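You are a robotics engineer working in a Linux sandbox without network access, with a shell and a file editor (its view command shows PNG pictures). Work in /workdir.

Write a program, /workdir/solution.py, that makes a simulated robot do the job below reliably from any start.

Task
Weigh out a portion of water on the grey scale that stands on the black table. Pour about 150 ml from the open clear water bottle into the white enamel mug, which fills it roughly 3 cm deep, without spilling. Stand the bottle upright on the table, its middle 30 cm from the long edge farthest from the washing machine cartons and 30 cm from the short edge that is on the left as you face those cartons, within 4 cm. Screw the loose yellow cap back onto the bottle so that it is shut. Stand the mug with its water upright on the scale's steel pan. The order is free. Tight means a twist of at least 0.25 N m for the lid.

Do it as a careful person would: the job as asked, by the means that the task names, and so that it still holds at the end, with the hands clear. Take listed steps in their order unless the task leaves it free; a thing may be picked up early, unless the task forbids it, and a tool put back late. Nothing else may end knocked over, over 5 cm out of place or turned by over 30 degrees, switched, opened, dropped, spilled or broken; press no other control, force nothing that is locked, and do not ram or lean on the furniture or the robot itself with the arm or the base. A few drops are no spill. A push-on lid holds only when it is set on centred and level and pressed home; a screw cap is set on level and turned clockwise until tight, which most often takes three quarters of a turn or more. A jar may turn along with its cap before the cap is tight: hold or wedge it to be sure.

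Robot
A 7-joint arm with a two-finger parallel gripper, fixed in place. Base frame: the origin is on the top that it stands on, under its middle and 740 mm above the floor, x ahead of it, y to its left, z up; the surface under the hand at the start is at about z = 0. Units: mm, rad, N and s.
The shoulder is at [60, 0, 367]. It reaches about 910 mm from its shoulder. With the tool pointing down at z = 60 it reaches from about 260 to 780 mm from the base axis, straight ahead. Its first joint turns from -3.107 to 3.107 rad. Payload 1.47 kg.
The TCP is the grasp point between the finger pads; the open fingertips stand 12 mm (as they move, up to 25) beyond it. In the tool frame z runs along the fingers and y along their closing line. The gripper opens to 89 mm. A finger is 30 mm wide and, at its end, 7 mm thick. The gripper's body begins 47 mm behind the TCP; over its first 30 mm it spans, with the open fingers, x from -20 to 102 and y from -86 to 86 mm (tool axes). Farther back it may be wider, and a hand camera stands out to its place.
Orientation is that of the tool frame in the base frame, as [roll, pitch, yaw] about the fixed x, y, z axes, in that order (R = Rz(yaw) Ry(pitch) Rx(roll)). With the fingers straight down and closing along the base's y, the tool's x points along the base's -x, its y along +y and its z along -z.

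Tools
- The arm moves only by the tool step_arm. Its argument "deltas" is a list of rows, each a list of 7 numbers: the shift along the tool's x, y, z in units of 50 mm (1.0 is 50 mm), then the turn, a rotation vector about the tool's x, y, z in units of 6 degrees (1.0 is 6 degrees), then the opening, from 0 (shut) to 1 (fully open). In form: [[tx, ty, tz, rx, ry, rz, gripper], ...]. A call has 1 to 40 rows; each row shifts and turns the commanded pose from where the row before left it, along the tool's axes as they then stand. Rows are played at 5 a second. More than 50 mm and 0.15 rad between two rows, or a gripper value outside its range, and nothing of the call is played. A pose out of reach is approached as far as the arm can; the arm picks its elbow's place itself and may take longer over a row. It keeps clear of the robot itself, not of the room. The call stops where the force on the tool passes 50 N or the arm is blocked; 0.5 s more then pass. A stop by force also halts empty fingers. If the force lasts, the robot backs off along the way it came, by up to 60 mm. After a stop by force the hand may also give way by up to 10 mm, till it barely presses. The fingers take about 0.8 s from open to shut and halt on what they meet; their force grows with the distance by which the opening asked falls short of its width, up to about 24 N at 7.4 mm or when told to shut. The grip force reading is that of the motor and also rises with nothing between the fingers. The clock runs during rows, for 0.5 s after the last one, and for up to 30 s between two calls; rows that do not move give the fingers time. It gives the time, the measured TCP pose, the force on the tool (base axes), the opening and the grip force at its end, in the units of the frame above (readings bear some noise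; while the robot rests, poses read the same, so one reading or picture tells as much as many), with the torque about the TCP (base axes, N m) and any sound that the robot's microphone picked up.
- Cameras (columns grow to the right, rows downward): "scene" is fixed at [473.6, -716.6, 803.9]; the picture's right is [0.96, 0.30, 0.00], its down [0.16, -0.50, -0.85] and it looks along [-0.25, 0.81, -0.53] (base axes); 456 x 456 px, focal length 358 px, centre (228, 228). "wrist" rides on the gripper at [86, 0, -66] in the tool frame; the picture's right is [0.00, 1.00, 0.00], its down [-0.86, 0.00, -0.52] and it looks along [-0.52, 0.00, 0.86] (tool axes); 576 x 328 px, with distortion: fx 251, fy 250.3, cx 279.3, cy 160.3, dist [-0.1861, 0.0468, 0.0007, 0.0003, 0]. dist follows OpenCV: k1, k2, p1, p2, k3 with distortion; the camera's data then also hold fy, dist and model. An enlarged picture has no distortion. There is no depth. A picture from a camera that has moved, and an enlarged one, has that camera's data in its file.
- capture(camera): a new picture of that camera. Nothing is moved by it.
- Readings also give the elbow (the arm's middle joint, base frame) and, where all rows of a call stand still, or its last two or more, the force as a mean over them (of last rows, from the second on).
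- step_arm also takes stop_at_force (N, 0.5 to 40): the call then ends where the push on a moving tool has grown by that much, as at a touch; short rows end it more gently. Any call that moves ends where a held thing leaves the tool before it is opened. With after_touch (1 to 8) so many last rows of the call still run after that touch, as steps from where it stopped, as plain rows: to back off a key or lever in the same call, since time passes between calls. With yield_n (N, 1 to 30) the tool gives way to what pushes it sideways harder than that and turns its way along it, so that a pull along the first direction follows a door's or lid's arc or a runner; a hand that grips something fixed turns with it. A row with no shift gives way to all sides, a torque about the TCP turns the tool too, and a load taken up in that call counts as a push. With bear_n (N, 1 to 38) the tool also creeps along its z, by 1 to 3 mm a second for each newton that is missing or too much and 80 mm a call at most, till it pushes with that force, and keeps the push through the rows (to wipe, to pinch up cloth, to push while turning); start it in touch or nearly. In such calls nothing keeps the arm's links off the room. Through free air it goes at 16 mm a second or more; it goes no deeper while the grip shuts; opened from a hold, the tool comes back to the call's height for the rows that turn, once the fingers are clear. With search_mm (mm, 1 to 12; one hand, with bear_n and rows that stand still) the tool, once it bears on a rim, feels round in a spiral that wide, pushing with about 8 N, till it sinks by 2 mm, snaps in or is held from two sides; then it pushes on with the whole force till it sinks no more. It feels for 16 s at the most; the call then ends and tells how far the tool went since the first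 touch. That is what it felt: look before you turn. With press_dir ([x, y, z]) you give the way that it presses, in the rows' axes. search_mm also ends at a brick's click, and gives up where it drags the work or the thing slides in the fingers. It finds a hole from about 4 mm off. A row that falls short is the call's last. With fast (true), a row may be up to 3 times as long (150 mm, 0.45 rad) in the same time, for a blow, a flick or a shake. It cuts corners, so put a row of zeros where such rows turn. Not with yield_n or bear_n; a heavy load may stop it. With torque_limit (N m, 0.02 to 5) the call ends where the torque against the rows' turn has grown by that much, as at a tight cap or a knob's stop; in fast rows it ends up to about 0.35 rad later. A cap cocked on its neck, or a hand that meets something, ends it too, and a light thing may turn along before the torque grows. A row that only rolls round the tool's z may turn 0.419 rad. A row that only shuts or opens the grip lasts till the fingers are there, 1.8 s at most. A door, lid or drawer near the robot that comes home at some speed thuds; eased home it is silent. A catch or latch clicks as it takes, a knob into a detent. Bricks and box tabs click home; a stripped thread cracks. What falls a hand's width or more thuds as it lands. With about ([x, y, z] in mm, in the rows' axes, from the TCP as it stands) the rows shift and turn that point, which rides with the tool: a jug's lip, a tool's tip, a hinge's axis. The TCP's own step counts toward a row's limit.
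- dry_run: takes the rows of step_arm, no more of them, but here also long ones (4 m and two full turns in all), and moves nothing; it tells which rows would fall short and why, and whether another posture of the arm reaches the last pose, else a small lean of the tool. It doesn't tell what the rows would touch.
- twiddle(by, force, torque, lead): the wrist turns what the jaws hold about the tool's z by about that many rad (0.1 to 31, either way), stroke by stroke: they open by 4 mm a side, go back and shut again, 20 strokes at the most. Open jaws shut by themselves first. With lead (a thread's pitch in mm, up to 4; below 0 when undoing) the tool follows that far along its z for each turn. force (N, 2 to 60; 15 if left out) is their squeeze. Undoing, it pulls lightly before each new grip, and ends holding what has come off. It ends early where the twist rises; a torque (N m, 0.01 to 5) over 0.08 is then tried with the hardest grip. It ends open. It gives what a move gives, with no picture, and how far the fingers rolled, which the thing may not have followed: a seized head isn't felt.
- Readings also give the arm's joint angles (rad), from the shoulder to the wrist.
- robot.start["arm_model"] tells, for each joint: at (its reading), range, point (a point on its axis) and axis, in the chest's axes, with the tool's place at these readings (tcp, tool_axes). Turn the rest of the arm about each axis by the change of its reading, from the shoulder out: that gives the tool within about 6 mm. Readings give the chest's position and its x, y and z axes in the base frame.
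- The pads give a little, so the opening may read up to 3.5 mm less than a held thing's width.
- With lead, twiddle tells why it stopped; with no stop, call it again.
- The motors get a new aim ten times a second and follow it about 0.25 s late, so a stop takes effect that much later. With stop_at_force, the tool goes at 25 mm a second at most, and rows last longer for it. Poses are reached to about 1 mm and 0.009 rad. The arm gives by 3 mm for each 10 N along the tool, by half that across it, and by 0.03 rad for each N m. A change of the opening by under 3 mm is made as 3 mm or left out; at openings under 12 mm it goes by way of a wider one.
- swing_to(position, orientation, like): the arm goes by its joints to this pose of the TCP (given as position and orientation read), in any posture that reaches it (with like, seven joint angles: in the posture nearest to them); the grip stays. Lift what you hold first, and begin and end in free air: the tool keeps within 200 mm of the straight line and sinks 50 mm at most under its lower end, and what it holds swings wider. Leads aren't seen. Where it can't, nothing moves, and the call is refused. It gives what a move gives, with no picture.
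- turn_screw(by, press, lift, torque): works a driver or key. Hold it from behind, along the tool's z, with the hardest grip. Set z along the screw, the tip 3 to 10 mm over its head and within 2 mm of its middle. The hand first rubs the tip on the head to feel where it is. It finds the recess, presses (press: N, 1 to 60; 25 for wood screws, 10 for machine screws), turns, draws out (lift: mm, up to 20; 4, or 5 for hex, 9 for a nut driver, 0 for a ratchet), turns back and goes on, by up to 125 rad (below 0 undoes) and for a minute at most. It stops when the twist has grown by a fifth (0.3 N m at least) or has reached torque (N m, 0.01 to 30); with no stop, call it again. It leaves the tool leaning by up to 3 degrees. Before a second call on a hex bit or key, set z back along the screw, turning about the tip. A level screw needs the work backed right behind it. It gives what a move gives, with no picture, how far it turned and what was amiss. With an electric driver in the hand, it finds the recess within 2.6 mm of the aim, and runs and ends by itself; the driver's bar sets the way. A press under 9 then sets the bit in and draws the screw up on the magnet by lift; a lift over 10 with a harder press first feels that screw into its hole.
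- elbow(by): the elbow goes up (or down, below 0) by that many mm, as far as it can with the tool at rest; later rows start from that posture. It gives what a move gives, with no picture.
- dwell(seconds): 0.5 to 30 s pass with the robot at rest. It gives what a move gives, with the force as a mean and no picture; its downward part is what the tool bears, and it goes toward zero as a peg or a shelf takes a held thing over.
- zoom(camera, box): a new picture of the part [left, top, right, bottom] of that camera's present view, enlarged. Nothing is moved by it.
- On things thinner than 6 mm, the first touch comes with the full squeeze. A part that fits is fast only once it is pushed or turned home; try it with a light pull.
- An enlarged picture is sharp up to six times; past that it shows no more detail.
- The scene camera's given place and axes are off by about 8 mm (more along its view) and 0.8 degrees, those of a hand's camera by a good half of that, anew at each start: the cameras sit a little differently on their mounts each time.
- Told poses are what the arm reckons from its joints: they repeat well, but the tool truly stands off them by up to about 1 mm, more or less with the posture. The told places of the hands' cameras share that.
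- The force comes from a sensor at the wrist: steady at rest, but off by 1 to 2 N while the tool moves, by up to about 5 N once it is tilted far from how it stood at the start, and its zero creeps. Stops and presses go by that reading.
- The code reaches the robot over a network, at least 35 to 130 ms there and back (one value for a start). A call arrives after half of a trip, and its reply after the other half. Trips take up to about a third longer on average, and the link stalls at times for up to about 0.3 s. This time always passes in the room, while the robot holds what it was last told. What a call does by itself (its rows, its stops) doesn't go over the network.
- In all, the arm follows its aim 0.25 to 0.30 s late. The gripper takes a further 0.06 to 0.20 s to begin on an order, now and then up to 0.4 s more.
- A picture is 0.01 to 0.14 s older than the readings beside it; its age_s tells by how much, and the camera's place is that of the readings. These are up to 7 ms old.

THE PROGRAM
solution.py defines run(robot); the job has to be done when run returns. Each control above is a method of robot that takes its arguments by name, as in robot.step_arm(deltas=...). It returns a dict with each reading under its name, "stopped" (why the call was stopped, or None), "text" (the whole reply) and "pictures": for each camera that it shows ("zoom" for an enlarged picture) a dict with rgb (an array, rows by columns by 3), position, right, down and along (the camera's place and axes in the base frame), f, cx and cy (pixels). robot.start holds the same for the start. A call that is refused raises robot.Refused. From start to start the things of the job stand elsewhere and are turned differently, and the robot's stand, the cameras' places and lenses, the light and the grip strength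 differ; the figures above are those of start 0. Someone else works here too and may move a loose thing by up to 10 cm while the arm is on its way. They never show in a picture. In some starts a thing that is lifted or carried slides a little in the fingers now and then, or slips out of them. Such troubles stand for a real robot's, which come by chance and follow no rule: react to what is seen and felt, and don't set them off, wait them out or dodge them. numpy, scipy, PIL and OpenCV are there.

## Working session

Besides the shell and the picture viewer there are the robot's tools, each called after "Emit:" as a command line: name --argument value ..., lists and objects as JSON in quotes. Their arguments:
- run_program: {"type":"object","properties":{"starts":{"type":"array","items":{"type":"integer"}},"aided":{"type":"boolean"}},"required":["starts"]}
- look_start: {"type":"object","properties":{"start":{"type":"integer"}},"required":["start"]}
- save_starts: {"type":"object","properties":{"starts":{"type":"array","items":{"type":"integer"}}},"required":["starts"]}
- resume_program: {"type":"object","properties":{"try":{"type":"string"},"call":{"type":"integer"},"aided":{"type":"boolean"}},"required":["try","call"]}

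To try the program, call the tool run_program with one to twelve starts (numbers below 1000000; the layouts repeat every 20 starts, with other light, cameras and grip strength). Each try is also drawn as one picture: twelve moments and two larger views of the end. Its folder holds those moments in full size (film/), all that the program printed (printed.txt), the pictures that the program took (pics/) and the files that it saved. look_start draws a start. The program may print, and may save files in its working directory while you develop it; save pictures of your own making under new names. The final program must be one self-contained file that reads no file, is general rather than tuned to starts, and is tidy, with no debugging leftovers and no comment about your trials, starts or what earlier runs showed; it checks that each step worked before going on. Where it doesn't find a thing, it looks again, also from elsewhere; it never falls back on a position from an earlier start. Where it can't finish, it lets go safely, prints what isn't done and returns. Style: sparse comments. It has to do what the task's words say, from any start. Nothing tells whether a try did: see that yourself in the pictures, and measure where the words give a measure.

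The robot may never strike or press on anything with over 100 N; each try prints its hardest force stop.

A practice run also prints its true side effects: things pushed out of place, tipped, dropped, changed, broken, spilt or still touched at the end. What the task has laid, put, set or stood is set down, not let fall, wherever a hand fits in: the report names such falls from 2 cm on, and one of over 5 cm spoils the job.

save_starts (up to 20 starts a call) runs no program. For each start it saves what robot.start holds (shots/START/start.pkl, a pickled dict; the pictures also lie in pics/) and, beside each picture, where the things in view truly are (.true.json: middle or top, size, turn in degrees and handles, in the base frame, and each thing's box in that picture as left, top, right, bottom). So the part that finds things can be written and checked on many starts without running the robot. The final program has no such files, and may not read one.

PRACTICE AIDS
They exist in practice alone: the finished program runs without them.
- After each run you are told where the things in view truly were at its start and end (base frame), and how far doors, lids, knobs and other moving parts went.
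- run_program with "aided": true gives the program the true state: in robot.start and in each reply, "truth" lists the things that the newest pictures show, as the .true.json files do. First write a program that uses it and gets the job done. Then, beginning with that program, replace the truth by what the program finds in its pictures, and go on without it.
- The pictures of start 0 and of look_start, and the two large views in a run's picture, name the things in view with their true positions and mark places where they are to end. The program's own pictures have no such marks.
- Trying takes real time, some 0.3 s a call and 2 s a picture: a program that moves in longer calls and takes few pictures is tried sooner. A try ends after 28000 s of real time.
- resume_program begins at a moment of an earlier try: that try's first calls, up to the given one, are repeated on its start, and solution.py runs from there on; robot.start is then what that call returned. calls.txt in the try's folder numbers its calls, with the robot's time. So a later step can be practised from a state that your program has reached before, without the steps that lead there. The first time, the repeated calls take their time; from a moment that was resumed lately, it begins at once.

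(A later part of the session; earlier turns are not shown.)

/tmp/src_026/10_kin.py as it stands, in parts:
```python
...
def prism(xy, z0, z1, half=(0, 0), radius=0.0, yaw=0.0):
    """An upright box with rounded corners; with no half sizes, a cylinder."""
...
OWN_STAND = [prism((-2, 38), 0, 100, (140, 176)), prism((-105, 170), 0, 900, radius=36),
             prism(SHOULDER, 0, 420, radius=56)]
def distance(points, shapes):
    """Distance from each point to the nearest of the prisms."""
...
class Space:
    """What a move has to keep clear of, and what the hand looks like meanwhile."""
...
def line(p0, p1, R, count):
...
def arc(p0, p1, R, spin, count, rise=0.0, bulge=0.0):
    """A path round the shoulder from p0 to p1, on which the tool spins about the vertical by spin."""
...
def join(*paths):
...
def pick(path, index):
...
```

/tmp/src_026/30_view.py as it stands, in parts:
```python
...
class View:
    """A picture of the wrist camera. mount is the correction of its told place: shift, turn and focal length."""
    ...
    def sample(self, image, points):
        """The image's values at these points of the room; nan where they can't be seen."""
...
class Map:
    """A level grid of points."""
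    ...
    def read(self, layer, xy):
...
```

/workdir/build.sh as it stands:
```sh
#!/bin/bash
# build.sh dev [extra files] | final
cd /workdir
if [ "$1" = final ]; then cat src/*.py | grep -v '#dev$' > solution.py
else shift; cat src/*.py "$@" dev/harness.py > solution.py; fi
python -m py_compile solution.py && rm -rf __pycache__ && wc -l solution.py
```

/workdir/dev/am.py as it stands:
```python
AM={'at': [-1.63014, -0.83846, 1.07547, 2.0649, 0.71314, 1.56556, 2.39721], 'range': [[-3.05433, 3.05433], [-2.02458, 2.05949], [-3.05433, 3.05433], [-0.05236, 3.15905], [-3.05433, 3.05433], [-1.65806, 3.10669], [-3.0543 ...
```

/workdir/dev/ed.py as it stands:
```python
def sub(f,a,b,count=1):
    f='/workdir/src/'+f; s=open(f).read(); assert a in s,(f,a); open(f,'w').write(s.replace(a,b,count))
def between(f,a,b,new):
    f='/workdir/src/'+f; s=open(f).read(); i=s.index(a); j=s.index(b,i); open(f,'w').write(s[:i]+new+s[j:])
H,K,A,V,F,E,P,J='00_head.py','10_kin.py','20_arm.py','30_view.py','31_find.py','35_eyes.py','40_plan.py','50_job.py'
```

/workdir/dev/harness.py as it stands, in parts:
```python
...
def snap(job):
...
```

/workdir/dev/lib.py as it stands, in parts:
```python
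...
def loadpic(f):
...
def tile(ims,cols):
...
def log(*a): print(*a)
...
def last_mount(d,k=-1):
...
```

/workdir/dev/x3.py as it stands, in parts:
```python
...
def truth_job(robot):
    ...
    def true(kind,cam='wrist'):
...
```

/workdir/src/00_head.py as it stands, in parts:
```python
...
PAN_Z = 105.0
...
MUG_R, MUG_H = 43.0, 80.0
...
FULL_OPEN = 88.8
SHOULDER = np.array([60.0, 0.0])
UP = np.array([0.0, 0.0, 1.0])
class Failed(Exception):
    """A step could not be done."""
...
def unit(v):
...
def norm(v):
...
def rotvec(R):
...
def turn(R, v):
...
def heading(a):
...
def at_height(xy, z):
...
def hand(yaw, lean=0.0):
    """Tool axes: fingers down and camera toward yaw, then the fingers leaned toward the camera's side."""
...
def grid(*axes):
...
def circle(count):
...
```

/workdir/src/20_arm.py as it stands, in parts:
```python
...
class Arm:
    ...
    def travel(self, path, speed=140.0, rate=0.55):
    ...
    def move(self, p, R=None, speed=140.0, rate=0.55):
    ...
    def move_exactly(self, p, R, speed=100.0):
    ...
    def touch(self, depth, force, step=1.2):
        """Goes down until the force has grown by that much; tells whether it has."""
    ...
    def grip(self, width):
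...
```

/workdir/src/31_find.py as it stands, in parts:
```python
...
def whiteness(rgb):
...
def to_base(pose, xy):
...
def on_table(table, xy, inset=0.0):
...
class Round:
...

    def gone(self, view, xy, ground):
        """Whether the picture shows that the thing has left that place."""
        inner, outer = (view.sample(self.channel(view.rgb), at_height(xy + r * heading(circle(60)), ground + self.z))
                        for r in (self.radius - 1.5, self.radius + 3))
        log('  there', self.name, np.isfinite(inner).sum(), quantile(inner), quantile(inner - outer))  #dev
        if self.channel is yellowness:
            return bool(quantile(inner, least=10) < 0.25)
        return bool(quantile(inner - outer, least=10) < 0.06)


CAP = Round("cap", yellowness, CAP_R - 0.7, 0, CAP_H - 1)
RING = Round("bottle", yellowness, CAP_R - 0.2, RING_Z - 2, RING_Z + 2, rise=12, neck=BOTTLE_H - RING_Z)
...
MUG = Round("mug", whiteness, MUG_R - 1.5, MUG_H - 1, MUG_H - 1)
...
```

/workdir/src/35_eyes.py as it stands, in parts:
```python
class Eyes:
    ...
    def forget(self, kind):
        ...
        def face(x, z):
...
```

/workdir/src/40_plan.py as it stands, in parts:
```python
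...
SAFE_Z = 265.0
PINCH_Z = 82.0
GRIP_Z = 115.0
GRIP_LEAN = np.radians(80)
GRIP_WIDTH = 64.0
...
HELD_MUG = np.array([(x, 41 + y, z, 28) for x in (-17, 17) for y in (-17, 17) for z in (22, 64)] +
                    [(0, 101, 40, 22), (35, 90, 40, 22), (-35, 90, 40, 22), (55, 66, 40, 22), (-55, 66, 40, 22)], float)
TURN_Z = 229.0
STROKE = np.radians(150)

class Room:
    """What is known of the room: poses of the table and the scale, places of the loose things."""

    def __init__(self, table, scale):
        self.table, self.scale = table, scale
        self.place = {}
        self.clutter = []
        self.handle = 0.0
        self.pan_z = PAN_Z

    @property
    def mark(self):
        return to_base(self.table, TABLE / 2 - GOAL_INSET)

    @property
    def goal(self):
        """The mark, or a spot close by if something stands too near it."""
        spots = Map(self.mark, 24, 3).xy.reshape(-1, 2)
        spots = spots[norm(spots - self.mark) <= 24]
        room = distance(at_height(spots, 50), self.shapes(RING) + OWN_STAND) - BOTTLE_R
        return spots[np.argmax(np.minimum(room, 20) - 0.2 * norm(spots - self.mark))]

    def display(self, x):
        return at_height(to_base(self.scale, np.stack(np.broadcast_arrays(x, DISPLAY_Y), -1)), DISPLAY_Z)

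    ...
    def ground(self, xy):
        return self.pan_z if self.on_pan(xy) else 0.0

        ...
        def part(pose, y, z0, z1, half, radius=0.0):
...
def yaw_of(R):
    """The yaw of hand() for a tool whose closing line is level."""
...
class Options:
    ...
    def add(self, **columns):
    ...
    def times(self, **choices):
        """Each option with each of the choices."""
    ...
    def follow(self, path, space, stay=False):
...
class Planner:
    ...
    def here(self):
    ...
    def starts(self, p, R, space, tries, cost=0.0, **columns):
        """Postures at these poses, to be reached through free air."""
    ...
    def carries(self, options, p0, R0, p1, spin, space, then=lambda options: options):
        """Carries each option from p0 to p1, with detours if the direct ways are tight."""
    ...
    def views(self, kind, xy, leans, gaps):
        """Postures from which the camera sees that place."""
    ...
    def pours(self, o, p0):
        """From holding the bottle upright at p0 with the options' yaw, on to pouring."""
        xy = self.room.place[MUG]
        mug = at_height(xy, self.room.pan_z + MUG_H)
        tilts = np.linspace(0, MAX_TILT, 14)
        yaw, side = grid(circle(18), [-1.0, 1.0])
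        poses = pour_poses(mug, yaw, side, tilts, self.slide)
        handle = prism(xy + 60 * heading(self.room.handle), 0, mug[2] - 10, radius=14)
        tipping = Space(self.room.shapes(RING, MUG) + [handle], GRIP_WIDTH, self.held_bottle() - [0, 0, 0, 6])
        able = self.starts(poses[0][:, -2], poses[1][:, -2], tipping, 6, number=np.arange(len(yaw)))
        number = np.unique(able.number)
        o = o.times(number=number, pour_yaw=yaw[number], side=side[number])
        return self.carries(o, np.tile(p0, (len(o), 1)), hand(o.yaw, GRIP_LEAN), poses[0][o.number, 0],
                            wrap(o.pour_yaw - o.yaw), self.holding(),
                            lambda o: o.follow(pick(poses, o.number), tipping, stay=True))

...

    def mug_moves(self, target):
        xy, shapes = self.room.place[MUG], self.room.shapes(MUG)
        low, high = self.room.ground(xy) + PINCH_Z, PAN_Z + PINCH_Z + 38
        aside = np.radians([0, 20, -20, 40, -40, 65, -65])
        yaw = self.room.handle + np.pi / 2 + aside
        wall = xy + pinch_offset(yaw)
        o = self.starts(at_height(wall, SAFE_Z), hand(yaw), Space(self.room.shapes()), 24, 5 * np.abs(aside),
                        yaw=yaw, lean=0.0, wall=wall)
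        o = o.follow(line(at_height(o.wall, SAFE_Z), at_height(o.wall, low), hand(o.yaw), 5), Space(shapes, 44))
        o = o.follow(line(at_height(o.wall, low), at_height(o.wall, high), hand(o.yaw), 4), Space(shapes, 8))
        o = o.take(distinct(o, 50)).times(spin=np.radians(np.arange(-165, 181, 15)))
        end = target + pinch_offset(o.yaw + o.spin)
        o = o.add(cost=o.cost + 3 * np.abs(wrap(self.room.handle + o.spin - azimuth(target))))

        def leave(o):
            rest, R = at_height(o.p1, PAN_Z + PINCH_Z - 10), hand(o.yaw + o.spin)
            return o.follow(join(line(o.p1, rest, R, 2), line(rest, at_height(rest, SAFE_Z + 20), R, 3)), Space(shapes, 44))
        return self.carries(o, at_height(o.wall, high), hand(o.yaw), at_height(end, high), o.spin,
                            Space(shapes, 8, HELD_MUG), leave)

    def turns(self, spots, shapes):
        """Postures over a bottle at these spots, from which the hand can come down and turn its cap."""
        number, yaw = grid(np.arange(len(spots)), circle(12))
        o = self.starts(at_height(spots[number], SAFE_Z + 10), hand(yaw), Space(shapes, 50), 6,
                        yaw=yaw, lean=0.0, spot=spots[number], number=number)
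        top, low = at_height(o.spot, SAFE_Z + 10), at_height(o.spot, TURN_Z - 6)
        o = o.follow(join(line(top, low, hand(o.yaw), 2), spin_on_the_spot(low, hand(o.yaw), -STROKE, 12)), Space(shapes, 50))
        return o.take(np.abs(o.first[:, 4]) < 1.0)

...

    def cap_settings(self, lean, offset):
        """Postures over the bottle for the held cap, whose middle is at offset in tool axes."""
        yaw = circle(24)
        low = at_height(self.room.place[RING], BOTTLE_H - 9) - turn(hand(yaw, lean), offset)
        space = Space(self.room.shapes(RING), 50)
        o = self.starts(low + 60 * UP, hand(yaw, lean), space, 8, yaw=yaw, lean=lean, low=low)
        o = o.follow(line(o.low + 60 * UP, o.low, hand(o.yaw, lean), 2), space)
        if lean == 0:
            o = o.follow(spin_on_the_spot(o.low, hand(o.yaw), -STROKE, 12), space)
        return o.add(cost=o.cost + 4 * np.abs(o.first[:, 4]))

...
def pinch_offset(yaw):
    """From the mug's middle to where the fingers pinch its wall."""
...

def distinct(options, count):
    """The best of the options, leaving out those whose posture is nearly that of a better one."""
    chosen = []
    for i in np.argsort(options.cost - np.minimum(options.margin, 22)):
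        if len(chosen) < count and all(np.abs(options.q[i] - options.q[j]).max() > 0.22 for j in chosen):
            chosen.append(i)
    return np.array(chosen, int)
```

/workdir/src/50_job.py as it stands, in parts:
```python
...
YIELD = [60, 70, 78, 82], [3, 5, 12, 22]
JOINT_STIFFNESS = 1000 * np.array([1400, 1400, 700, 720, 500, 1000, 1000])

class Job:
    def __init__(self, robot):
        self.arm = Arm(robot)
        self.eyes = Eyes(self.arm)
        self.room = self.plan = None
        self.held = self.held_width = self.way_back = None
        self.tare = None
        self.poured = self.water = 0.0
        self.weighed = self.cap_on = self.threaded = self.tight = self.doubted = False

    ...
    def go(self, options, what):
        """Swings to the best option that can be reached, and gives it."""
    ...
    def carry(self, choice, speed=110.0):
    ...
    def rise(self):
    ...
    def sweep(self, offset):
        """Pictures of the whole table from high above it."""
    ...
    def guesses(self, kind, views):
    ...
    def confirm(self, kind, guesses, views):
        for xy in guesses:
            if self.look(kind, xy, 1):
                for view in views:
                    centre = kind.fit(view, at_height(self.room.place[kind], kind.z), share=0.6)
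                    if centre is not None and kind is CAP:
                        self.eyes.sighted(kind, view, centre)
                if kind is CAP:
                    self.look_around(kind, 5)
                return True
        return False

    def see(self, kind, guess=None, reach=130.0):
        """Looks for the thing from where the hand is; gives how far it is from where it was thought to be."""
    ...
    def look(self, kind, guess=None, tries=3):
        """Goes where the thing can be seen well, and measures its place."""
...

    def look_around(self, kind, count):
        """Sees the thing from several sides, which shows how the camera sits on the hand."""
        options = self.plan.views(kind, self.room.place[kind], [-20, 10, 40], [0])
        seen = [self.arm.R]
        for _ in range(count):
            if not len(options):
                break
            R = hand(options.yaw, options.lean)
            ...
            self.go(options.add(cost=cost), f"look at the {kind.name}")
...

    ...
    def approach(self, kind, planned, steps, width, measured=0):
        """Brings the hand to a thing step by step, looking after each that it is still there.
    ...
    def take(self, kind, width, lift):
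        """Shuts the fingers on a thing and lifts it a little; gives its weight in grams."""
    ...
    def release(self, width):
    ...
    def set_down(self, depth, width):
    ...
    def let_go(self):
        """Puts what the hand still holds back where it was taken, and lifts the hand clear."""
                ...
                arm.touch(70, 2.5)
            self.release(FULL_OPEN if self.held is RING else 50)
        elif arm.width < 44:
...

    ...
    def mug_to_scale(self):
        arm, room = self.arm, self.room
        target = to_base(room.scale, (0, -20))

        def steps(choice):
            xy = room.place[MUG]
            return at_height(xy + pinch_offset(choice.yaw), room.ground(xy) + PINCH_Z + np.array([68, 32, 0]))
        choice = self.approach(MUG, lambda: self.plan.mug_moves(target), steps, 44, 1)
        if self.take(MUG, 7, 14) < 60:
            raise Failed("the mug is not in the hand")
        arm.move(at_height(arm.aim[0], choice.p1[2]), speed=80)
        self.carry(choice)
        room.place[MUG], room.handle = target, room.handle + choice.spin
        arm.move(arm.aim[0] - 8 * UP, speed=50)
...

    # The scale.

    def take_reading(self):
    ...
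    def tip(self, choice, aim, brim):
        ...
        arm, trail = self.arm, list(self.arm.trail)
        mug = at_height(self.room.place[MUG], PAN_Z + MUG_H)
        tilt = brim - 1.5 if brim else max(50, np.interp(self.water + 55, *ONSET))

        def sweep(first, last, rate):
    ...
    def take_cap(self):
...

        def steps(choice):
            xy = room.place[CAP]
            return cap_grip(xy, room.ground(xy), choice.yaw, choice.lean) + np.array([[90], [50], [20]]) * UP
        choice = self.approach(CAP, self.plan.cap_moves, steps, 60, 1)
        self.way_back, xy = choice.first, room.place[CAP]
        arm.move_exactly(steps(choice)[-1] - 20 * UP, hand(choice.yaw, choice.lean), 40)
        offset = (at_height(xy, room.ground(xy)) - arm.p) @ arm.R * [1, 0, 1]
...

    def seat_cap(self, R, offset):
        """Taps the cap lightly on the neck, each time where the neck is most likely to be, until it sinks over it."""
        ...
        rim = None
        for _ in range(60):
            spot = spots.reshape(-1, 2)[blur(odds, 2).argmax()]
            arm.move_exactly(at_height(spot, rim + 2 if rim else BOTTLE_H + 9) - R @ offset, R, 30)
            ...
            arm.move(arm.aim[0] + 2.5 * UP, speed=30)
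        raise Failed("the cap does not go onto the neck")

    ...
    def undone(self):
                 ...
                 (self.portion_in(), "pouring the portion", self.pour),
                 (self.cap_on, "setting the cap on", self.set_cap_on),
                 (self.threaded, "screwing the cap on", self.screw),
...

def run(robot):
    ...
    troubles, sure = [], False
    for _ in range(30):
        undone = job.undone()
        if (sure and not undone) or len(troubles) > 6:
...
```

View /tmp/m.png

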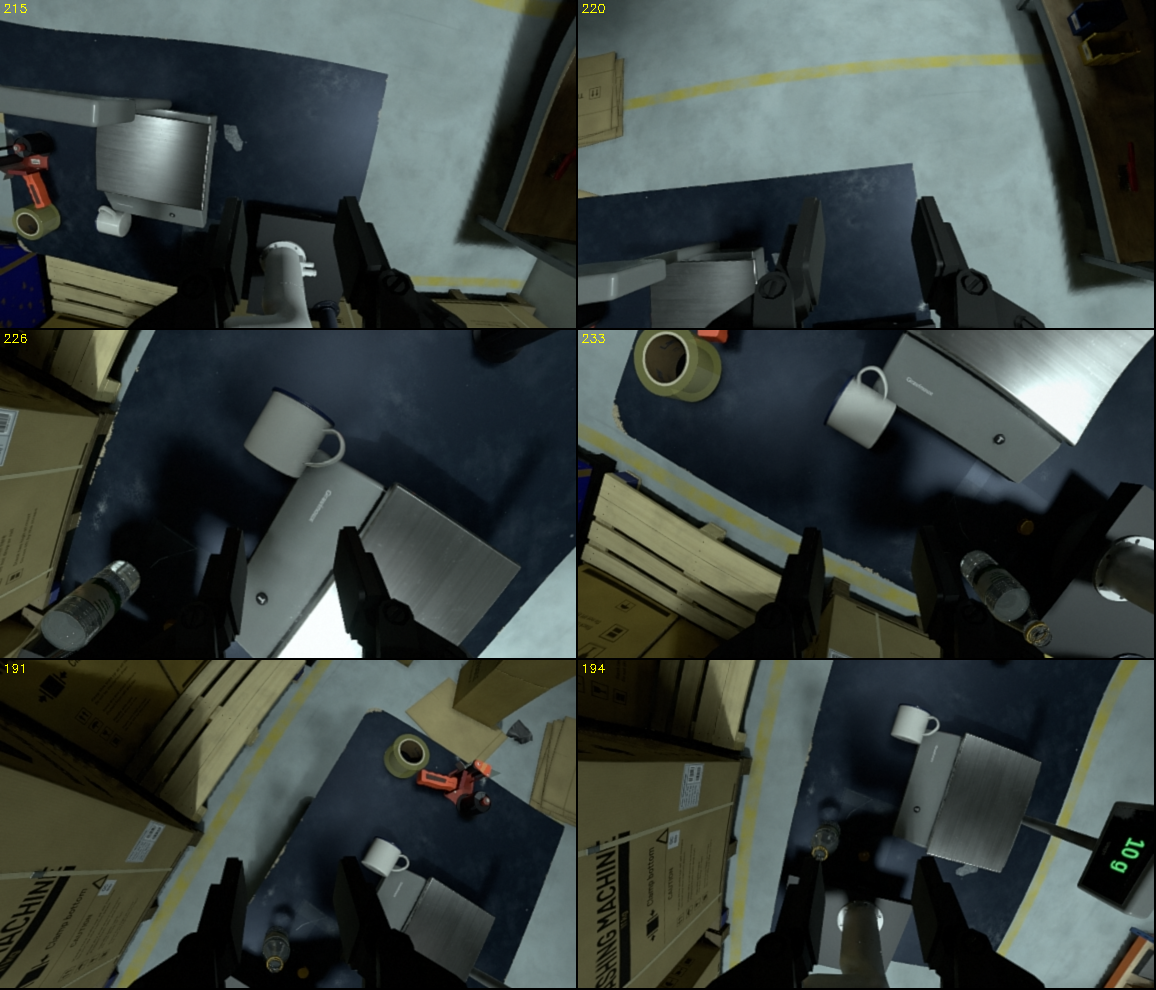

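```bash
cd /workdir; cat > /tmp/e.py <<'EOF'
exec(open('/workdir/dev/ed.py').read())
s=open('/workdir/src/31_find.py').read()
s+='''

def find_lying_mug(views, xy):
    """The pose (x, y, yaw of its mouth) of a mug that lies on its side near that place, or None.
    It is white inside its two flanks and up to its dark rim."""
    images = [cv2.GaussianBlur(whiteness(view.rgb), (0, 0), 0.8) for view in views]
    pose, radius = np.r_[xy, 0], MUG_R - 1.5
    along, side = (part[:, None] for part in grid(np.linspace(-28, 28, 4), [-1, 1]))
    arch = np.linspace(-1, 1, 8)[:, None]
    for step, count, turns, gap in ((5, 9, circle(30), 4), (1.5, 5, np.arange(-4, 5) / 20, 2.5), (0.5, 4, np.arange(-4, 5) / 80, 1.5)):
        ticks = step * np.arange(-count, count + 1)
        poses = pose + np.stack(grid(ticks, ticks, turns), -1)
        centre, axis = at_height(poses, radius + 1)[:, None], at_height(heading(poses[:, 2]), 0)[:, None]
        score = 0
        for view, image in zip(views, images):
            across = unit(np.cross(axis, view.position - centre))
            out = np.cos(arch) * np.cross(across, axis) + np.sin(arch) * across
            inner, outer = (view.sample(image, np.hstack([centre + along * axis + side * (radius + d) * across,
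                                                          centre + (MUG_H / 2 - 4 + d) * axis + radius * out]))
                            for d in (-gap, gap))
            score = score + np.nan_to_num(inner - outer).clip(-0.5, 0.5).mean(1) / len(views)
        pose = poses[score.argmax()]
        log('lying', pose, score.max(), score[np.cos(poses[:, 2] - pose[2]) < 0.7].max(initial=0))  #dev
    return pose if score.max() > 0.15 else None
'''
open('/workdir/src/31_find.py','w').write(s)
EOF
python /tmp/e.py; cat > dev/t17.py <<'EOF'
exec(open('/workdir/dev/lib.py').read())
d='030_start9'
fs=sorted(glob.glob(f'/workdir/runs/{d}/pics/*_wrist.png'),key=lambda f:int(f.split('/')[-1].split('_')[0]))
m=last_mount(d); good=[]
for f in fs:
    n=int(f.split('/')[-1].split('_')[0])
    if n<120: continue
    v=View(loadpic(f),m,44); c=np.array([595,10,42.]); e=v.position-c
    if norm(e)<480 and np.isfinite(v.sample(whiteness(v.rgb),c[None])).all(): good.append((n,v)); print(n,e.round())
import itertools
for k in range(0,min(len(good),12),2):
    t=time.time(); print([g[0] for g in good[k:k+3]],find_lying_mug([g[1] for g in good[k:k+3]],np.array([594,20.])),time.time()-t)
print('false',find_lying_mug([g[1] for g in good[:3]],np.array([471,52.])))
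print('false',find_lying_mug([g[1] for g in good[:3]],np.array([500,-60.])))
EOF
python dev/t17.py
```

```text
120 [-69. -40. 290.]
123 [-68. -39. 174.]
126 [-68. -40. 139.]
129 [-68. -40. 107.]
158 [-118.   51.  316.]
165 [-152.   66.  396.]
171 [-158.   29.  396.]
226 [-11.  11. 315.]
233 [-16.  45. 396.]
306 [-13.  15. 316.]
313 [-33.  36. 396.]
319 [-341.  -68.  315.]
363 [-122.   52.  315.]
367 [-100.   72.  395.]
374 [-160.   48.  395.]
428 [ -9.   9. 316.]
434 [-38.  17. 395.]
441 [-336.  -60.  315.]
502 [ -9.  22. 316.]
509 [-27. -16. 395.]
514 [-349.  -76.  315.]
548 [-333.  100.  315.]
554 [-123.   53.  315.]
560 [-160.   48.  396.]
566 [-100.   73.  396.]
623 [-10.  17. 315.]
630 [  3.  50. 396.]
697 [-12.  18. 316.]
703 [-27. -17. 396.]
734 [-127.   51.  315.]
740 [-118.   80.  395.]
747 [-157.   28.  395.]
799 [-10.  10. 316.]
806 [-31.  33. 396.]
872 [-11.  17. 317.]
878 [-18.  47. 396.]
884 [-340.  -69.  316.]
924 [-132.   39.  315.]
929 [-109.    8.  396.]
936 [-160.   48.  395.]
988 [ -9.  15. 316.]
995 [ -7. -26. 395.]
1000 [-343.  -79.  315.]
1066 [ -4.  24. 316.]
1072 [-40.  18. 395.]
1119 [-128.   34.  316.]
1124 [-94.  20. 396.]
1130 [-158.   28.  396.]
1182 [ -9.  14. 316.]
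1188 [-25. -19. 396.]
1193 [-350.  -74.  316.]
1258 [-11.  20. 316.]
1264 [-27. -16. 396.]
lying [559.   -10.     1.26] 0.075262964 0.074285954
lying [554.5  -17.5    1.11] 0.0665969 0.0
lying [556.   -19.5    1.06] 0.05535174 0.0
[120, 123, 126] None 0.36772918701171875
lying [604.    15.     1.47] 0.13476661 0.10453304
lying [607.    19.5    1.57] 0.11483577 0.0
lying [606.    19.5    1.55] 0.09195034 0.0
[126, 129, 158] None 0.3469858169555664
lying [589.    15.     3.14] 0.36179763 0.29428786
lying [589.    16.5    3.09] 0.31030157 0.0
lying [589.5   16.     3.09] 0.21989766 0.0
[158, 165, 171] [589.5   16.     3.09] 0.34849119186401367
lying [594.  15.   0.] 0.4049111 0.40354872
lying [595.5   16.5   -0.05] 0.38571244 0.0
lying [595.    16.    -0.04] 0.32848638 0.0
[171, 226, 233] [595.    16.    -0.04] 0.3115248680114746
lying [594.    20.     1.47] 0.4896804 0.45543373
lying [594.    18.5    1.52] 0.48893946 0.0
lying [595.    19.     1.54] 0.41746187 0.0
[233, 306, 313] [595.    19.     1.54] 0.31102442741394043
lying [594.  15.   0.] 0.31851947 0.28317222
lying [594.   15.   -0.1] 0.30324644 0.0
lying [595.    15.5   -0.06] 0.26398468 0.0
[313, 319, 363] [595.    15.5   -0.06] 0.33951497077941895
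lying [476.    57.     0.21] 0.24929053 0.24397999
lying [476.    55.5    0.11] 0.22436157 0.0
lying [476.    57.     0.15] 0.17263499 0.0
false [476.    57.     0.15]
lying [545.   -60.     1.68] 0.22943452 0.1332472
lying [552.5  -61.5    1.58] 0.26006287 0.0
lying [554.5  -61.5    1.58] 0.25634685 0.0
false [554.5  -61.5    1.58]
```

```bash
cd /workdir; cat > /tmp/e.py <<'EOF'
exec(open('/workdir/dev/ed.py').read())
s=open('/workdir/src/31_find.py').read()
s=s[:s.index('\n\ndef find_lying_mug')]
s+='''

def find_lying_mug(views, xy):
    """The pose (x, y, yaw of its mouth) of a mug that lies on its side near that place, or None.
    It is white between its two flanks, and from its bottom to its dark rim."""
    images = [cv2.GaussianBlur(whiteness(view.rgb), (0, 0), 0.8) for view in views]
    pose, radius = np.r_[xy, 0], MUG_R - 1.5
    t = np.linspace(-1, 1, 6)[:, None]
    for step, count, turns, gap in ((5, 9, circle(30), 4), (1.5, 4, np.arange(-4, 5) / 20, 2.5), (0.5, 4, np.arange(-4, 5) / 80, 1.5)):
        ticks = step * np.arange(-count, count + 1)
        poses = pose + np.stack(grid(ticks, ticks, turns), -1)
        centre, axis = at_height(poses, radius + 1)[:, None], at_height(heading(poses[:, 2]), 0)[:, None]
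        sides = 0
        for view, image in zip(views, images):
            eye = view.position - centre
            across = unit(np.cross(axis, eye))
            arch = radius * (np.cos(1.2 * t) * np.cross(across, axis) + np.sin(1.2 * t) * across)
            facing = np.sign(np.sum(eye * axis, -1, keepdims=True) + MUG_H / 2)
            inner, outer = (view.sample(image, centre + np.hstack([
                28 * t * axis + (radius + d) * across, 28 * t * axis - (radius + d) * across,
                arch + (MUG_H / 2 - 4 + d) * axis, facing * arch - (MUG_H / 2 + d) * axis])) for d in (-gap, gap))
            sides = sides + np.nan_to_num(inner - outer).clip(-0.4, 0.4).reshape(len(poses), 4, -1).mean(2) / len(views)
        score = (sides.mean(1) + sides.min(1)) / 2
        pose = poses[score.argmax()]
        log('lying', pose, sides[score.argmax()], score.max(), score[np.cos(poses[:, 2] - pose[2]) < 0.7].max(initial=0))  #dev
    return pose if score.max() > 0.12 else None
'''
open('/workdir/src/31_find.py','w').write(s)
between(J,"    def look_around(","    def gone(",'''    def go_round(self, kind, xy, count):
        """Brings the camera to one side of that place after another."""
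        options = self.plan.views(kind, xy, [-20, 10, 40], [0])
        seen = [self.arm.R]
        for _ in range(count if len(options) else 0):
            R = hand(options.yaw, options.lean)
            novelty = np.min([norm(rotvec(R @ other.T)) + 1.5 * np.abs(R[:, 2, 0] - other[2, 0]) for other in seen], 0)
            cost = norm(options.q - self.arm.q) - 10 * np.minimum(novelty, 1.8)
            yield self.go(options.add(cost=cost), f"look at the {kind.name}")
            seen.append(self.arm.R)

    def find(self, kind):
        """Looks where the thing was, and then everywhere. A mug that has fallen over is stood up."""
        self.rise()
        if kind in self.room.place and self.look(kind):
            return
        for offset in (0, -8):
            for xy in self.guesses(kind, self.sweep(offset)):
                if self.look(kind, xy, 2) or (kind is MUG and self.stand_mug_up(xy) and self.look(kind)):
                    return
        raise Failed(f"the {kind.name} was not found")

''')
sub(J,'''                if kind is CAP:
                    self.look_around(kind, 5)
''','''                # Seen from several sides, the cap shows how the camera sits on the hand.
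                for _ in self.go_round(kind, self.room.place[kind], 5 if kind is CAP else 0):
                    self.see(kind)
''')
sub(J,'''    # The scale.
''','''    def stand_mug_up(self, guess):
        """If the mug lies on its side at that place, stands it on the pan; tells whether it did."""
        arm, room = self.arm, self.room
        pose = find_lying_mug([self.eyes.view() for _ in self.go_round(MUG, guess, 5)], guess)
        if pose is None:
            return False
        room.place[MUG] = pose[:2]
        arm.grip(FULL_OPEN)
        choice = self.go(self.plan.mug_liftings(pose), "get at the lying mug")
        arm.move_exactly(at_height(pose, LYING_Z + 62), choice.R0)
        if arm.touch(62, 6, 3):
            raise Failed("the fingers don't go round the lying mug")
        self.take(MUG, 2 * MUG_R - 4, 14)
        arm.move(choice.p0, speed=80)
        self.carry(choice)
        arm.move(choice.p1, hand(choice.yaw + choice.spin, GRIP_LEAN))
        arm.move(at_height(choice.p1, PAN_Z + MUG_H / 2 + 20), speed=50)
        self.set_down(45, FULL_OPEN)
        room.place[MUG] = room.mug_target
        arm.move(arm.aim[0] - at_height(60 * heading(choice.yaw + choice.spin), 0), speed=50)
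        self.rise()
        return True

    # The scale.
''')
sub(J,"        target = to_base(room.scale, (0, -20))\n\n","\n")
sub(J,"lambda: self.plan.mug_moves(target)","self.plan.mug_moves")
sub(J,"= target, room.handle + choice.spin","= room.mug_target, room.handle + choice.spin")
sub(J,'''        if self.take(MUG, 7, 14) < 60:
            raise Failed("the mug is not in the hand")
''','''        self.take(MUG, 7, 14)
''')
sub(J,"self.release(FULL_OPEN if self.held is RING else 50)","self.release(FULL_OPEN if self.held_width > 40 else 50)")
sub(P,'''    def mug_moves(self, target):
        xy, shapes = self.room.place[MUG], self.room.shapes(MUG)
''','''    def mug_moves(self):
        xy, target, shapes = self.room.place[MUG], self.room.mug_target, self.room.shapes(MUG)
''')
sub(P,'''    def display(self, x):''','''    @property
    def mug_target(self):
        return to_base(self.scale, (0, -20))

    def display(self, x):''')
sub(P,"PINCH_Z = 82.0\n","PINCH_Z = 82.0\nLYING_Z = 46.0\n")
sub(P,'''    def turns(self, spots, shapes):''','''    def mug_liftings(self, pose):
        """Ways to take the lying mug across its body, turn it upright over the pan and leave it there."""
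        shapes, lean, high = self.room.shapes(MUG), GRIP_LEAN - np.pi / 2, PAN_Z + 85
        top, low, lifted = (at_height(pose, z)[None] for z in (SAFE_Z, LYING_Z, high))
        R, slim = hand(pose[2:], lean), Space(shapes, 30)
        o = self.starts(top, R, Space(self.room.shapes()), 80, yaw=pose[2])
        o = o.follow(pick(join(line(top, low, R, 6), line(low, lifted, R, 4)), [0] * len(o)), slim)
        o = o.take(distinct(o, 20)).times(spin=np.radians(np.arange(-165, 181, 15)))

        def leave(o):
            yaw, rest = o.yaw + o.spin, at_height(o.p1, PAN_Z + MUG_H / 2)
            R, back = hand(yaw, GRIP_LEAN), rest - at_height(60 * heading(yaw), 0)
            turning = np.repeat(o.p1[:, None], 9, 1), hand(yaw[:, None], np.linspace(lean, GRIP_LEAN, 9))
            return o.follow(join(turning, line(o.p1, rest, R, 2), line(rest, back, R, 2),
                                 line(back, at_height(back, SAFE_Z), R, 3)), Space(shapes))
        end = np.tile(at_height(self.room.mug_target, high), (len(o), 1))
        return self.carries(o, np.repeat(lifted, len(o), 0), hand(o.yaw, lean), end, o.spin,
                            Space(shapes, FULL_OPEN, [(0, 0, 0, 68)]), leave)

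    def turns(self, spots, shapes):''')
sub(P,"        self.pan_z = PAN_Z\n","")
sub(P,"return self.pan_z if","return PAN_Z if")
sub(P,"self.room.pan_z + MUG_H","PAN_Z + MUG_H")
EOF
python /tmp/e.py; python dev/t17.py | grep -vE '^[0-9]+ \['; grep -E "^room" runs/030_start9/log.txt; grep -n "mount" runs/030_start9/log.txt | sed -n 12,20p | cut -c1-150
```

```text
lying [554.   -20.     1.26] [0.06 0.08 0.02 0.  ] 0.020282473 0.018488457
lying [555.5  -23.     1.21] [ 0.06  0.07  0.01 -0.  ] 0.017777642 0.0
lying [556.5  -24.     1.18] [ 0.06  0.06  0.01 -0.  ] 0.015639767 0.0
[120, 123, 126] None 0.7361948490142822
lying [604.    25.     1.68] [0.1  0.1  0.05 0.08] 0.06735055 0.05994562
lying [607.    22.     1.58] [0.09 0.1  0.05 0.05] 0.06264894 0.0
lying [606.    22.     1.61] [0.09 0.06 0.04 0.04] 0.048922434 0.0
[126, 129, 158] None 0.7170686721801758
lying [589.    15.     3.14] [0.38 0.2  0.3  0.19] 0.22620755 0.21623468
lying [590.5   16.5    3.09] [0.32 0.23 0.29 0.18] 0.21984147 0.0
lying [591.   16.5   3.1] [0.22 0.18 0.18 0.18] 0.18577647 0.0
[158, 165, 171] [591.   16.5   3.1] 0.7077772617340088
lying [589.    15.     3.14] [0.39 0.25 0.31 0.32] 0.28128624 0.2775973
lying [592.    16.5    3.09] [0.37 0.29 0.32 0.33] 0.30648744 0.0
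lying [591.    17.     3.12] [0.26 0.23 0.27 0.3 ] 0.24987656 0.0
[171, 226, 233] [591.    17.     3.12] 0.713853120803833
lying [594.  15.   0.] [0.28 0.4  0.39 0.33] 0.31501174 0.30832726
lying [594.    16.5   -0.05] [0.3  0.4  0.39 0.31] 0.32729852 0.0
lying [595.5   16.5   -0.06] [0.24 0.31 0.38 0.32] 0.27775094 0.0
[233, 306, 313] [595.5   16.5   -0.06] 0.6864447593688965
lying [594.  15.   0.] [0.17 0.27 0.3  0.24] 0.20752132 0.1940282
lying [597.    16.5   -0.05] [0.22 0.22 0.29 0.3 ] 0.23765476 0.0
lying [596.5   16.    -0.06] [0.16 0.18 0.25 0.24] 0.1853804 0.0
[313, 319, 363] [596.5   16.    -0.06] 0.6887626647949219
lying [471.    62.     3.14] [0.14 0.1  0.18 0.27] 0.13484526 0.12939376
lying [469.5   60.5    3.09] [0.09 0.1  0.12 0.2 ] 0.105775885 0.0
lying [469.    62.5    3.13] [0.08 0.06 0.12 0.14] 0.08112542 0.0
false None
lying [545.   -65.     3.14] [ 0.4   0.   -0.    0.04] 0.05419081 0.05030132
lying [551.   -65.     3.14] [ 0.4   0.   -0.    0.06] 0.057799578 0.0
lying [551.   -64.5    3.13] [ 0.4   0.   -0.    0.05] 0.0550098 0.0
false None
room [ 451.   -147.      3.15] [ 448.   -228.      3.15] [ 151.35 -248.05] [ 151.35 -248.05] [array([ 956.77, -155.85,    0.  ,  125.  ,  106.88,  329.48,   12.  ,    0.2 ])]
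24:  mount [-5.25  0.09 -2.11] [ 0.03 -0.07  0.41] -0.0001 miss [0. 0.] [471.44  52.79]
29:  mount [-5.21  0.03 -2.07] [ 0.02 -0.07  0.41] -0.0001 miss [0.01 0.01] [471.48  52.81]
32:  mount [-4.56 -0.73 -1.32] [-0.05 -0.15  0.35] -0.0 miss [0.19 0.17] [471.78  52.86]
42:  mount [-4.55 -0.75 -1.35] [-0.05 -0.15  0.36] -0.0 miss [0.17 0.31] [209.88  30.  ]
44:  mount [-4.81 -1.42 -1.  ] [-0.12 -0.12  0.39] 0.0002 miss [-0.37  0.16] [257.89 146.15]
72:  mount [-4.81 -1.41 -0.99] [-0.12 -0.12  0.39] 0.0002 miss [-0.2  -0.09] [209.83  29.99]
74:  mount [-4.81 -1.36 -0.97] [-0.11 -0.12  0.39] 0.0001 miss [-0.18 -0.29] [257.77 146.03]
100:  mount [-4.81 -1.36 -0.98] [-0.11 -0.12  0.39] 0.0001 miss [0.05 0.1 ] [209.84  30.  ]
102:  mount [-4.91 -1.22 -1.2 ] [-0.1  -0.11  0.4 ] 0.0002 miss [-0.15 -0.18] [257.7  145.96]
```

```bash
cd /workdir; cat > dev/x4.py <<'EOF'

def hand_state(job, table, scale, places, mount):
    room = job.room = Room(np.array(table), np.array(scale)); job.plan = Planner(job.arm, room)
    room.place = {k: np.array(v) for k, v in zip((CAP, RING, MUG), places)}
    room.clutter = [prism(to_base(room.table, (-480, -110)), 0, 125, (100, 200), 12, room.table[2])]
    m = np.r_[mount[:3], np.radians(mount[3:6]), 0]
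    job.eyes.mount[:] = m; job.eyes.calibrate = lambda: None
def run(robot):
    robot.start["arm_model"] = AM
    job = Job(robot); job.arm.opening = 0
    hand_state(job, [451, -147, 3.15], [448, -228, 3.15], [(210, 30), (257.7, 146), (471.8, 52.9)], [-4.9, -1.2, -1.2, -0.1, -0.11, 0.4])
    job.let_go()
    try:
        log(job.stand_mug_up(np.array([594, 20.])))
        log(job.look(MUG), job.room.place[MUG])
    except Failed as t:
        log('TROUBLE', t); job.let_go()
EOF
./build.sh dev dev/am.py dev/x4.py
```

```text
2059 solution.py
```

Emit:
resume_program --try "030_start9" --call 118

```text
start 9: the program ran to its end; ended at 206 s after 29 calls; force stops 0; side effects: none; picture: runs/036_start9/film.png
truly, at the start (base frame, mm): water bottle middle [258.0, 146.0, 107.0], turned 47.0 degrees; enamel mug middle [457.0, 51.0, 40.0], turned -173.0 degrees; shop scale pan top [450.0, -224.0, 105.0], turned -180.0 degrees; shop scale tare button middle [390.0, -60.0, 64.0], slid to -0.0 (shut 0.0, open 2.0)
truly, at the end (base frame, mm): water bottle middle [258.0, 146.0, 107.0], turned 47.0 degrees; enamel mug middle [516.0, 53.0, 40.0], turned -162.0 degrees; shop scale pan top [450.0, -224.0, 105.0], turned -180.0 degrees; shop scale tare button middle [390.0, -60.0, 64.0], slid to -0.0 (shut 0.0, open 2.0); shop scale middle [450.0, -204.0, 210.0], turned -180.0 degrees; eighth clear tape length middle [856.0, 101.0, 36.0], turned to 0.0 degrees (shut 0.0, open 140.0); lid middle [210.0, 30.0, 7.0], turned 0.0 degrees; seventh clear tape length middle [866.0, 120.0, 36.0], turned to 0.0 degrees (shut 0.0, open 140.0); clear tape roll middle [910.0, 83.0, 36.0], turned 0.0 degrees
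truly, parts that move: shop scale tare button slides from 0 (shut) to 2 (open) mm: -0 at the start, -0 to -0 on the way, -0 at the end; clear tape end turns from 0 (shut) to 140 (open) degrees: 0 at the start, 0 to 0 on the way, 0 at the end; eighth clear tape length turns from 0 (shut) to 140 (open) degrees: 0 at the start, 0 to 0 on the way, 0 at the end; seventh clear tape length turns from 0 (shut) to 140 (open) degrees: 0 at the start, 0 to 0 on the way, 0 at the end; orange gun hub spring slides from 0 (shut) to 4 (open) mm: -0 at the start, -0 to -0 on the way, -0 at the end; orange gun brake knob turns from 0 (shut) to 180 (open) degrees: 0 at the start, 0 to 0 on the way, 0 at the end; orange gun hub turns from 0 (shut) to 360 (open) degrees: -0 at the start, -0 to -0 on the way, -0 at the end; sixth clear tape length turns from 0 (shut) to 140 (open) degrees: 0 at the start, 0 to 0 on the way, 0 at the end
```

```bash
cd /workdir; cut -c1-200 runs/036_start9/log.txt; cat runs/036_start9/calls.txt | sed -n 112,150p | tr '\n' ';'; ls runs/036_start9/pics | tr '\n' ' '; grep -n -A22 "def let_go" runs/030_start9/solution.py
```

```text
lying [549.    55.     6.07] [0.07 0.14 0.01 0.06] 0.038593728 0.038235612
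lying [544.5   55.     5.92] [0.03 0.14 0.02 0.07] 0.040775016 0.0
lying [546.5   54.5    5.91] [0.02 0.13 0.02 0.04] 0.035958163 0.0
False
locate mug [471.8  52.9] 0.36 [529.47  57.46  79.  ] (41.47, 0.99, 90)
handle 198.0
True [529.47  57.46]
112 162.6 s step_arm;113 164.2 s step_arm;114 165.3 s dwell;115 167.1 s dwell;116 170.4 s step_arm;117 171.5 s dwell;118 172.6 s dwell;119 173.7 s dwell;120 175.2 s step_arm;121 176.6 s step_arm;122 178.1 s swing_to;123 179.5 s swing_to;124 180.6 s dwell;125 180.8 s capture;126 182.5 s swing_to;127 184.2 s swing_to;128 185.3 s dwell;129 185.4 s capture;130 187.1 s swing_to;131 188.8 s swing_to;132 190.5 s swing_to;133 192.2 s swing_to;134 193.3 s dwell;135 193.5 s capture;136 194.9 s swing_to;137 196.3 s swing_to;138 197.4 s dwell;139 197.5 s capture;140 199.1 s swing_to;141 200.7 s swing_to;142 201.8 s dwell;143 202.0 s capture;144 204.8 s swing_to;145 205.9 s dwell;146 206.0 s capture;147 206.3 s zoom;150_wrist.json 150_wrist.png 154_wrist.json 154_wrist.png 161_wrist.json 161_wrist.png 166_wrist.json 166_wrist.png 170_wrist.json 170_wrist.png 173_wrist.json 173_wrist.png 174_zoom.json 174_zoom.png 1471:    def let_go(self):
1472-        """Puts what the hand still holds back where it was taken, and lifts the hand clear."""
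1473-        arm = self.arm
1474-        arm.sync()
1475-        if self.held and arm.width > 2:
1476-            home, *way = arm.trail
1477-            if self.held is CAP:
1478-                self.rise()
1479-                arm.swing(self.way_back, Space(self.room.shapes(CAP), arm.width))
1480-                way = []
1481-            above = home[0][2] + 25 + self.plan.slide
1482-            way = [pose for pose in way[::-1] if pose[0][2] > above]
1483-            if way:
1484-                arm.travel(tuple(np.array(part) for part in zip(*way)), 90, 0.4)
1485-            arm.move(at_height(home[0], min(arm.aim[0][2], above)), home[1], 70)
1486-            arm.touch(30 + self.plan.slide, 2.5)
1487-        if self.held:
1488-            self.release(min(FULL_OPEN, max(arm.width + 30, 44)))
1489-        elif arm.width < 44:
1490-            arm.grip(44)
1491-        self.rise()
1492-
1493-    # The mug.
```

View /workdir/runs/036_start9/film.png

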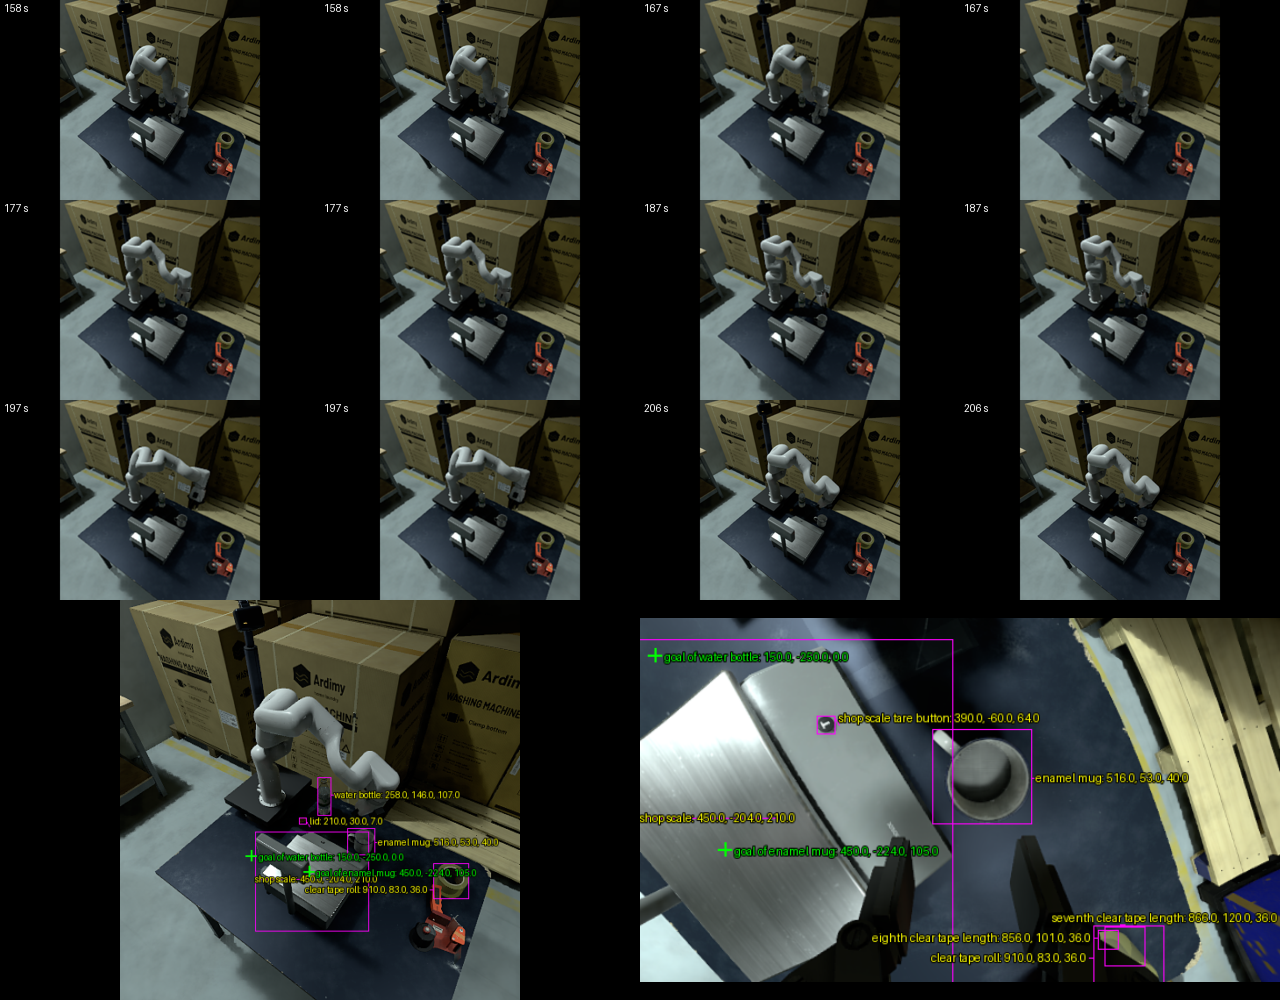

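```bash
cd /workdir; cat > /tmp/e.py <<'EOF'
exec(open('/workdir/dev/ed.py').read())
sub(P,'''    def cap_settings(self, lean, offset):''','''    def cap_rolls(self):
        xy, yaw = self.room.place[CAP], circle(24)
        points, axes = roll_poses(xy, self.room.ground(xy), yaw)
        top = at_height(points[:, 0], SAFE_Z)
        path = join(line(top, points[:, 0], axes[:, 0], 7), (points, axes),
                    line(points[:, -1], at_height(points[:, -1], SAFE_Z), axes[:, -1], 7))
        o = self.starts(top, axes[:, 0], Space(self.room.shapes()), 10, yaw=yaw, lean=ROLL[0], number=np.arange(len(yaw)))
        return o.follow(pick(path, o.number), Space(self.room.shapes(CAP), 44))

    def cap_settings(self, lean, offset):''')
sub(P,'''def distinct(options, count):''','''def roll_poses(xy, ground, yaw):
    """Poses in which the fingertips lift the cap a little and give it a quarter turn."""
    axes = hand(yaw[..., None], np.r_[ROLL[0], ROLL])
    return at_height(xy, ground + np.r_[7.5, np.full(len(ROLL), 18)]) - 22 * axes[..., 2], axes


def distinct(options, count):''')
sub(P,"TURN_Z = 229.0\n","ROLL = np.radians(np.arange(-15, 76, 10))\nTURN_Z = 229.0\n")
sub(J,'''    def seat_cap(self, R, offset):''','''    def turn_cap_over(self):
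        """Rolls the cap onto its edge, and from there onto its other face."""
        arm, room = self.arm, self.room

        def poses(choice):
            return roll_poses(room.place[CAP], room.ground(room.place[CAP]), choice.yaw)
        points, axes = poses(self.approach(CAP, self.plan.cap_rolls, lambda choice: poses(choice)[0][0] + CAP_STEPS, 60, 1))
        self.eyes.forget(CAP)
        for again in (False, True):
            if again:
                arm.travel((points[::-1], axes[::-1]), 40)
            arm.move_exactly(points[0], axes[0], 40)
            arm.grip(0)
            log('roll', arm.width, arm.p)  #dev
            if abs(arm.width - 31) > 5:
                raise Failed("the cap could not be turned over")
            arm.travel((points, axes), 40)
            arm.grip(42)
        self.upside_down = False
        self.find(CAP)

    def seat_cap(self, R, offset):''')
sub(J,"choice.yaw, choice.lean) + np.array([[90], [50], [20]]) * UP","choice.yaw, choice.lean) + CAP_STEPS")
sub(J,"arm.move_exactly(steps(choice)[-1] - 20 * UP,","arm.move_exactly(steps(choice)[-1] - CAP_STEPS[-1],")
sub(J,"JOINT_STIFFNESS =","CAP_STEPS = np.array([[90], [50], [20]]) * UP\nJOINT_STIFFNESS =")
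sub(J,"        for _ in range(60):\n            spot =","        for _ in range(30):\n            spot =")
sub(J,'''        raise Failed("the cap does not go onto the neck")''','''        self.upside_down = True
        raise Failed("the cap does not go onto the neck")''')
sub(J,"self.weighed = self.cap_on = self.threaded","self.weighed = self.upside_down = self.cap_on = self.threaded")
sub(J,'''                 (self.cap_on, "setting''','''                 (not self.upside_down, "turning the cap over", self.turn_cap_over),
                 (self.cap_on, "setting''')
EOF
python /tmp/e.py; cat > dev/x5.py <<'EOF'

def real_job(robot):
    job=truth_job(robot); job.true_see=job.see
    del job.see, job.gone, job.check_grip
    job.confirm(CAP,[job.room.place[CAP]],[])
    return job
def lay(job,rng):
    arm,room=job.arm,job.room
    job.find(MUG)
    def steps(choice):
        xy = room.place[MUG]
        return at_height(xy + pinch_offset(choice.yaw), room.ground(xy) + PINCH_Z + np.array([68, 32, 0]))
    c=job.approach(MUG, job.plan.mug_moves, steps, 44, 1); job.take(MUG,7,14)
    p0=at_height(arm.aim[0],225); arm.move(p0); R0=arm.aim[1]
    spots=Map(room.table,600,40).xy.reshape(-1,2); r=norm(spots-SHOULDER)
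    spots=spots[on_table(room.table,spots,130)&(r>300)&(r<620)&(distance(at_height(spots,5),room.shapes(MUG)+OWN_STAND)>110)&(norm(spots-p0[:2])<350)]
    n,spin=grid(np.arange(len(spots)),np.radians(np.arange(-170,171,20))); k=rng.permutation(len(n))[:300]
    o=job.plan.here().times(p1=at_height(spots[n[k]],225),spin=spin[k]); o=o.add(p0=np.tile(p0,(len(o),1)),R0=np.tile(R0,(len(o),1,1)),detour=np.zeros(len(o),int))
    sp=Space(room.shapes(MUG),8,HELD_MUG)
    o=o.follow(arc(o.p0,o.p1,o.R0,o.spin,26),sp); yaw=yaw_of(R0)+o.spin
    o=o.follow(join((np.repeat(o.p1[:,None],8,1),hand(yaw[:,None],np.linspace(0,1.3,8))),line(o.p1,at_height(o.p1,55),hand(yaw,1.3),5)),sp)
    c=o.take(int(np.flatnonzero(o.margin>8)[0])); job.carry(c); arm.move(c.p1,hand(yaw_of(R0)+c.spin,1.3)); arm.move(at_height(c.p1,75))
    job.set_down(40,30); arm.move(arm.aim[0]-60*arm.aim[1][:,2]); job.rise(); arm.rest(3)
def tell(job,kind,tag):
    x=job.true(kind) or job.true(kind,'scene'); log('TRUE',tag,x and (x['centre'],x['tilt'],x['yaw']),round(job.arm.clock))
def run(robot):
    job=real_job(robot); rng=np.random.default_rng(int(abs(job.arm.p[0])*1000))
    try:
        job.turn_cap_over(); tell(job,CAP,'cap1')
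    except Failed as t:
        log('TROUBLE', t); job.let_go(); tell(job,CAP,'cap1')
    try:
        lay(job,rng); tell(job,MUG,'laid'); snap(job)
        job.find(MUG); tell(job,MUG,'after')
    except Failed as t:
        log('TROUBLE', t); job.let_go()
EOF
./build.sh dev dev/rooms.py dev/x3.py dev/x5.py
```

```text
2158 solution.py
```

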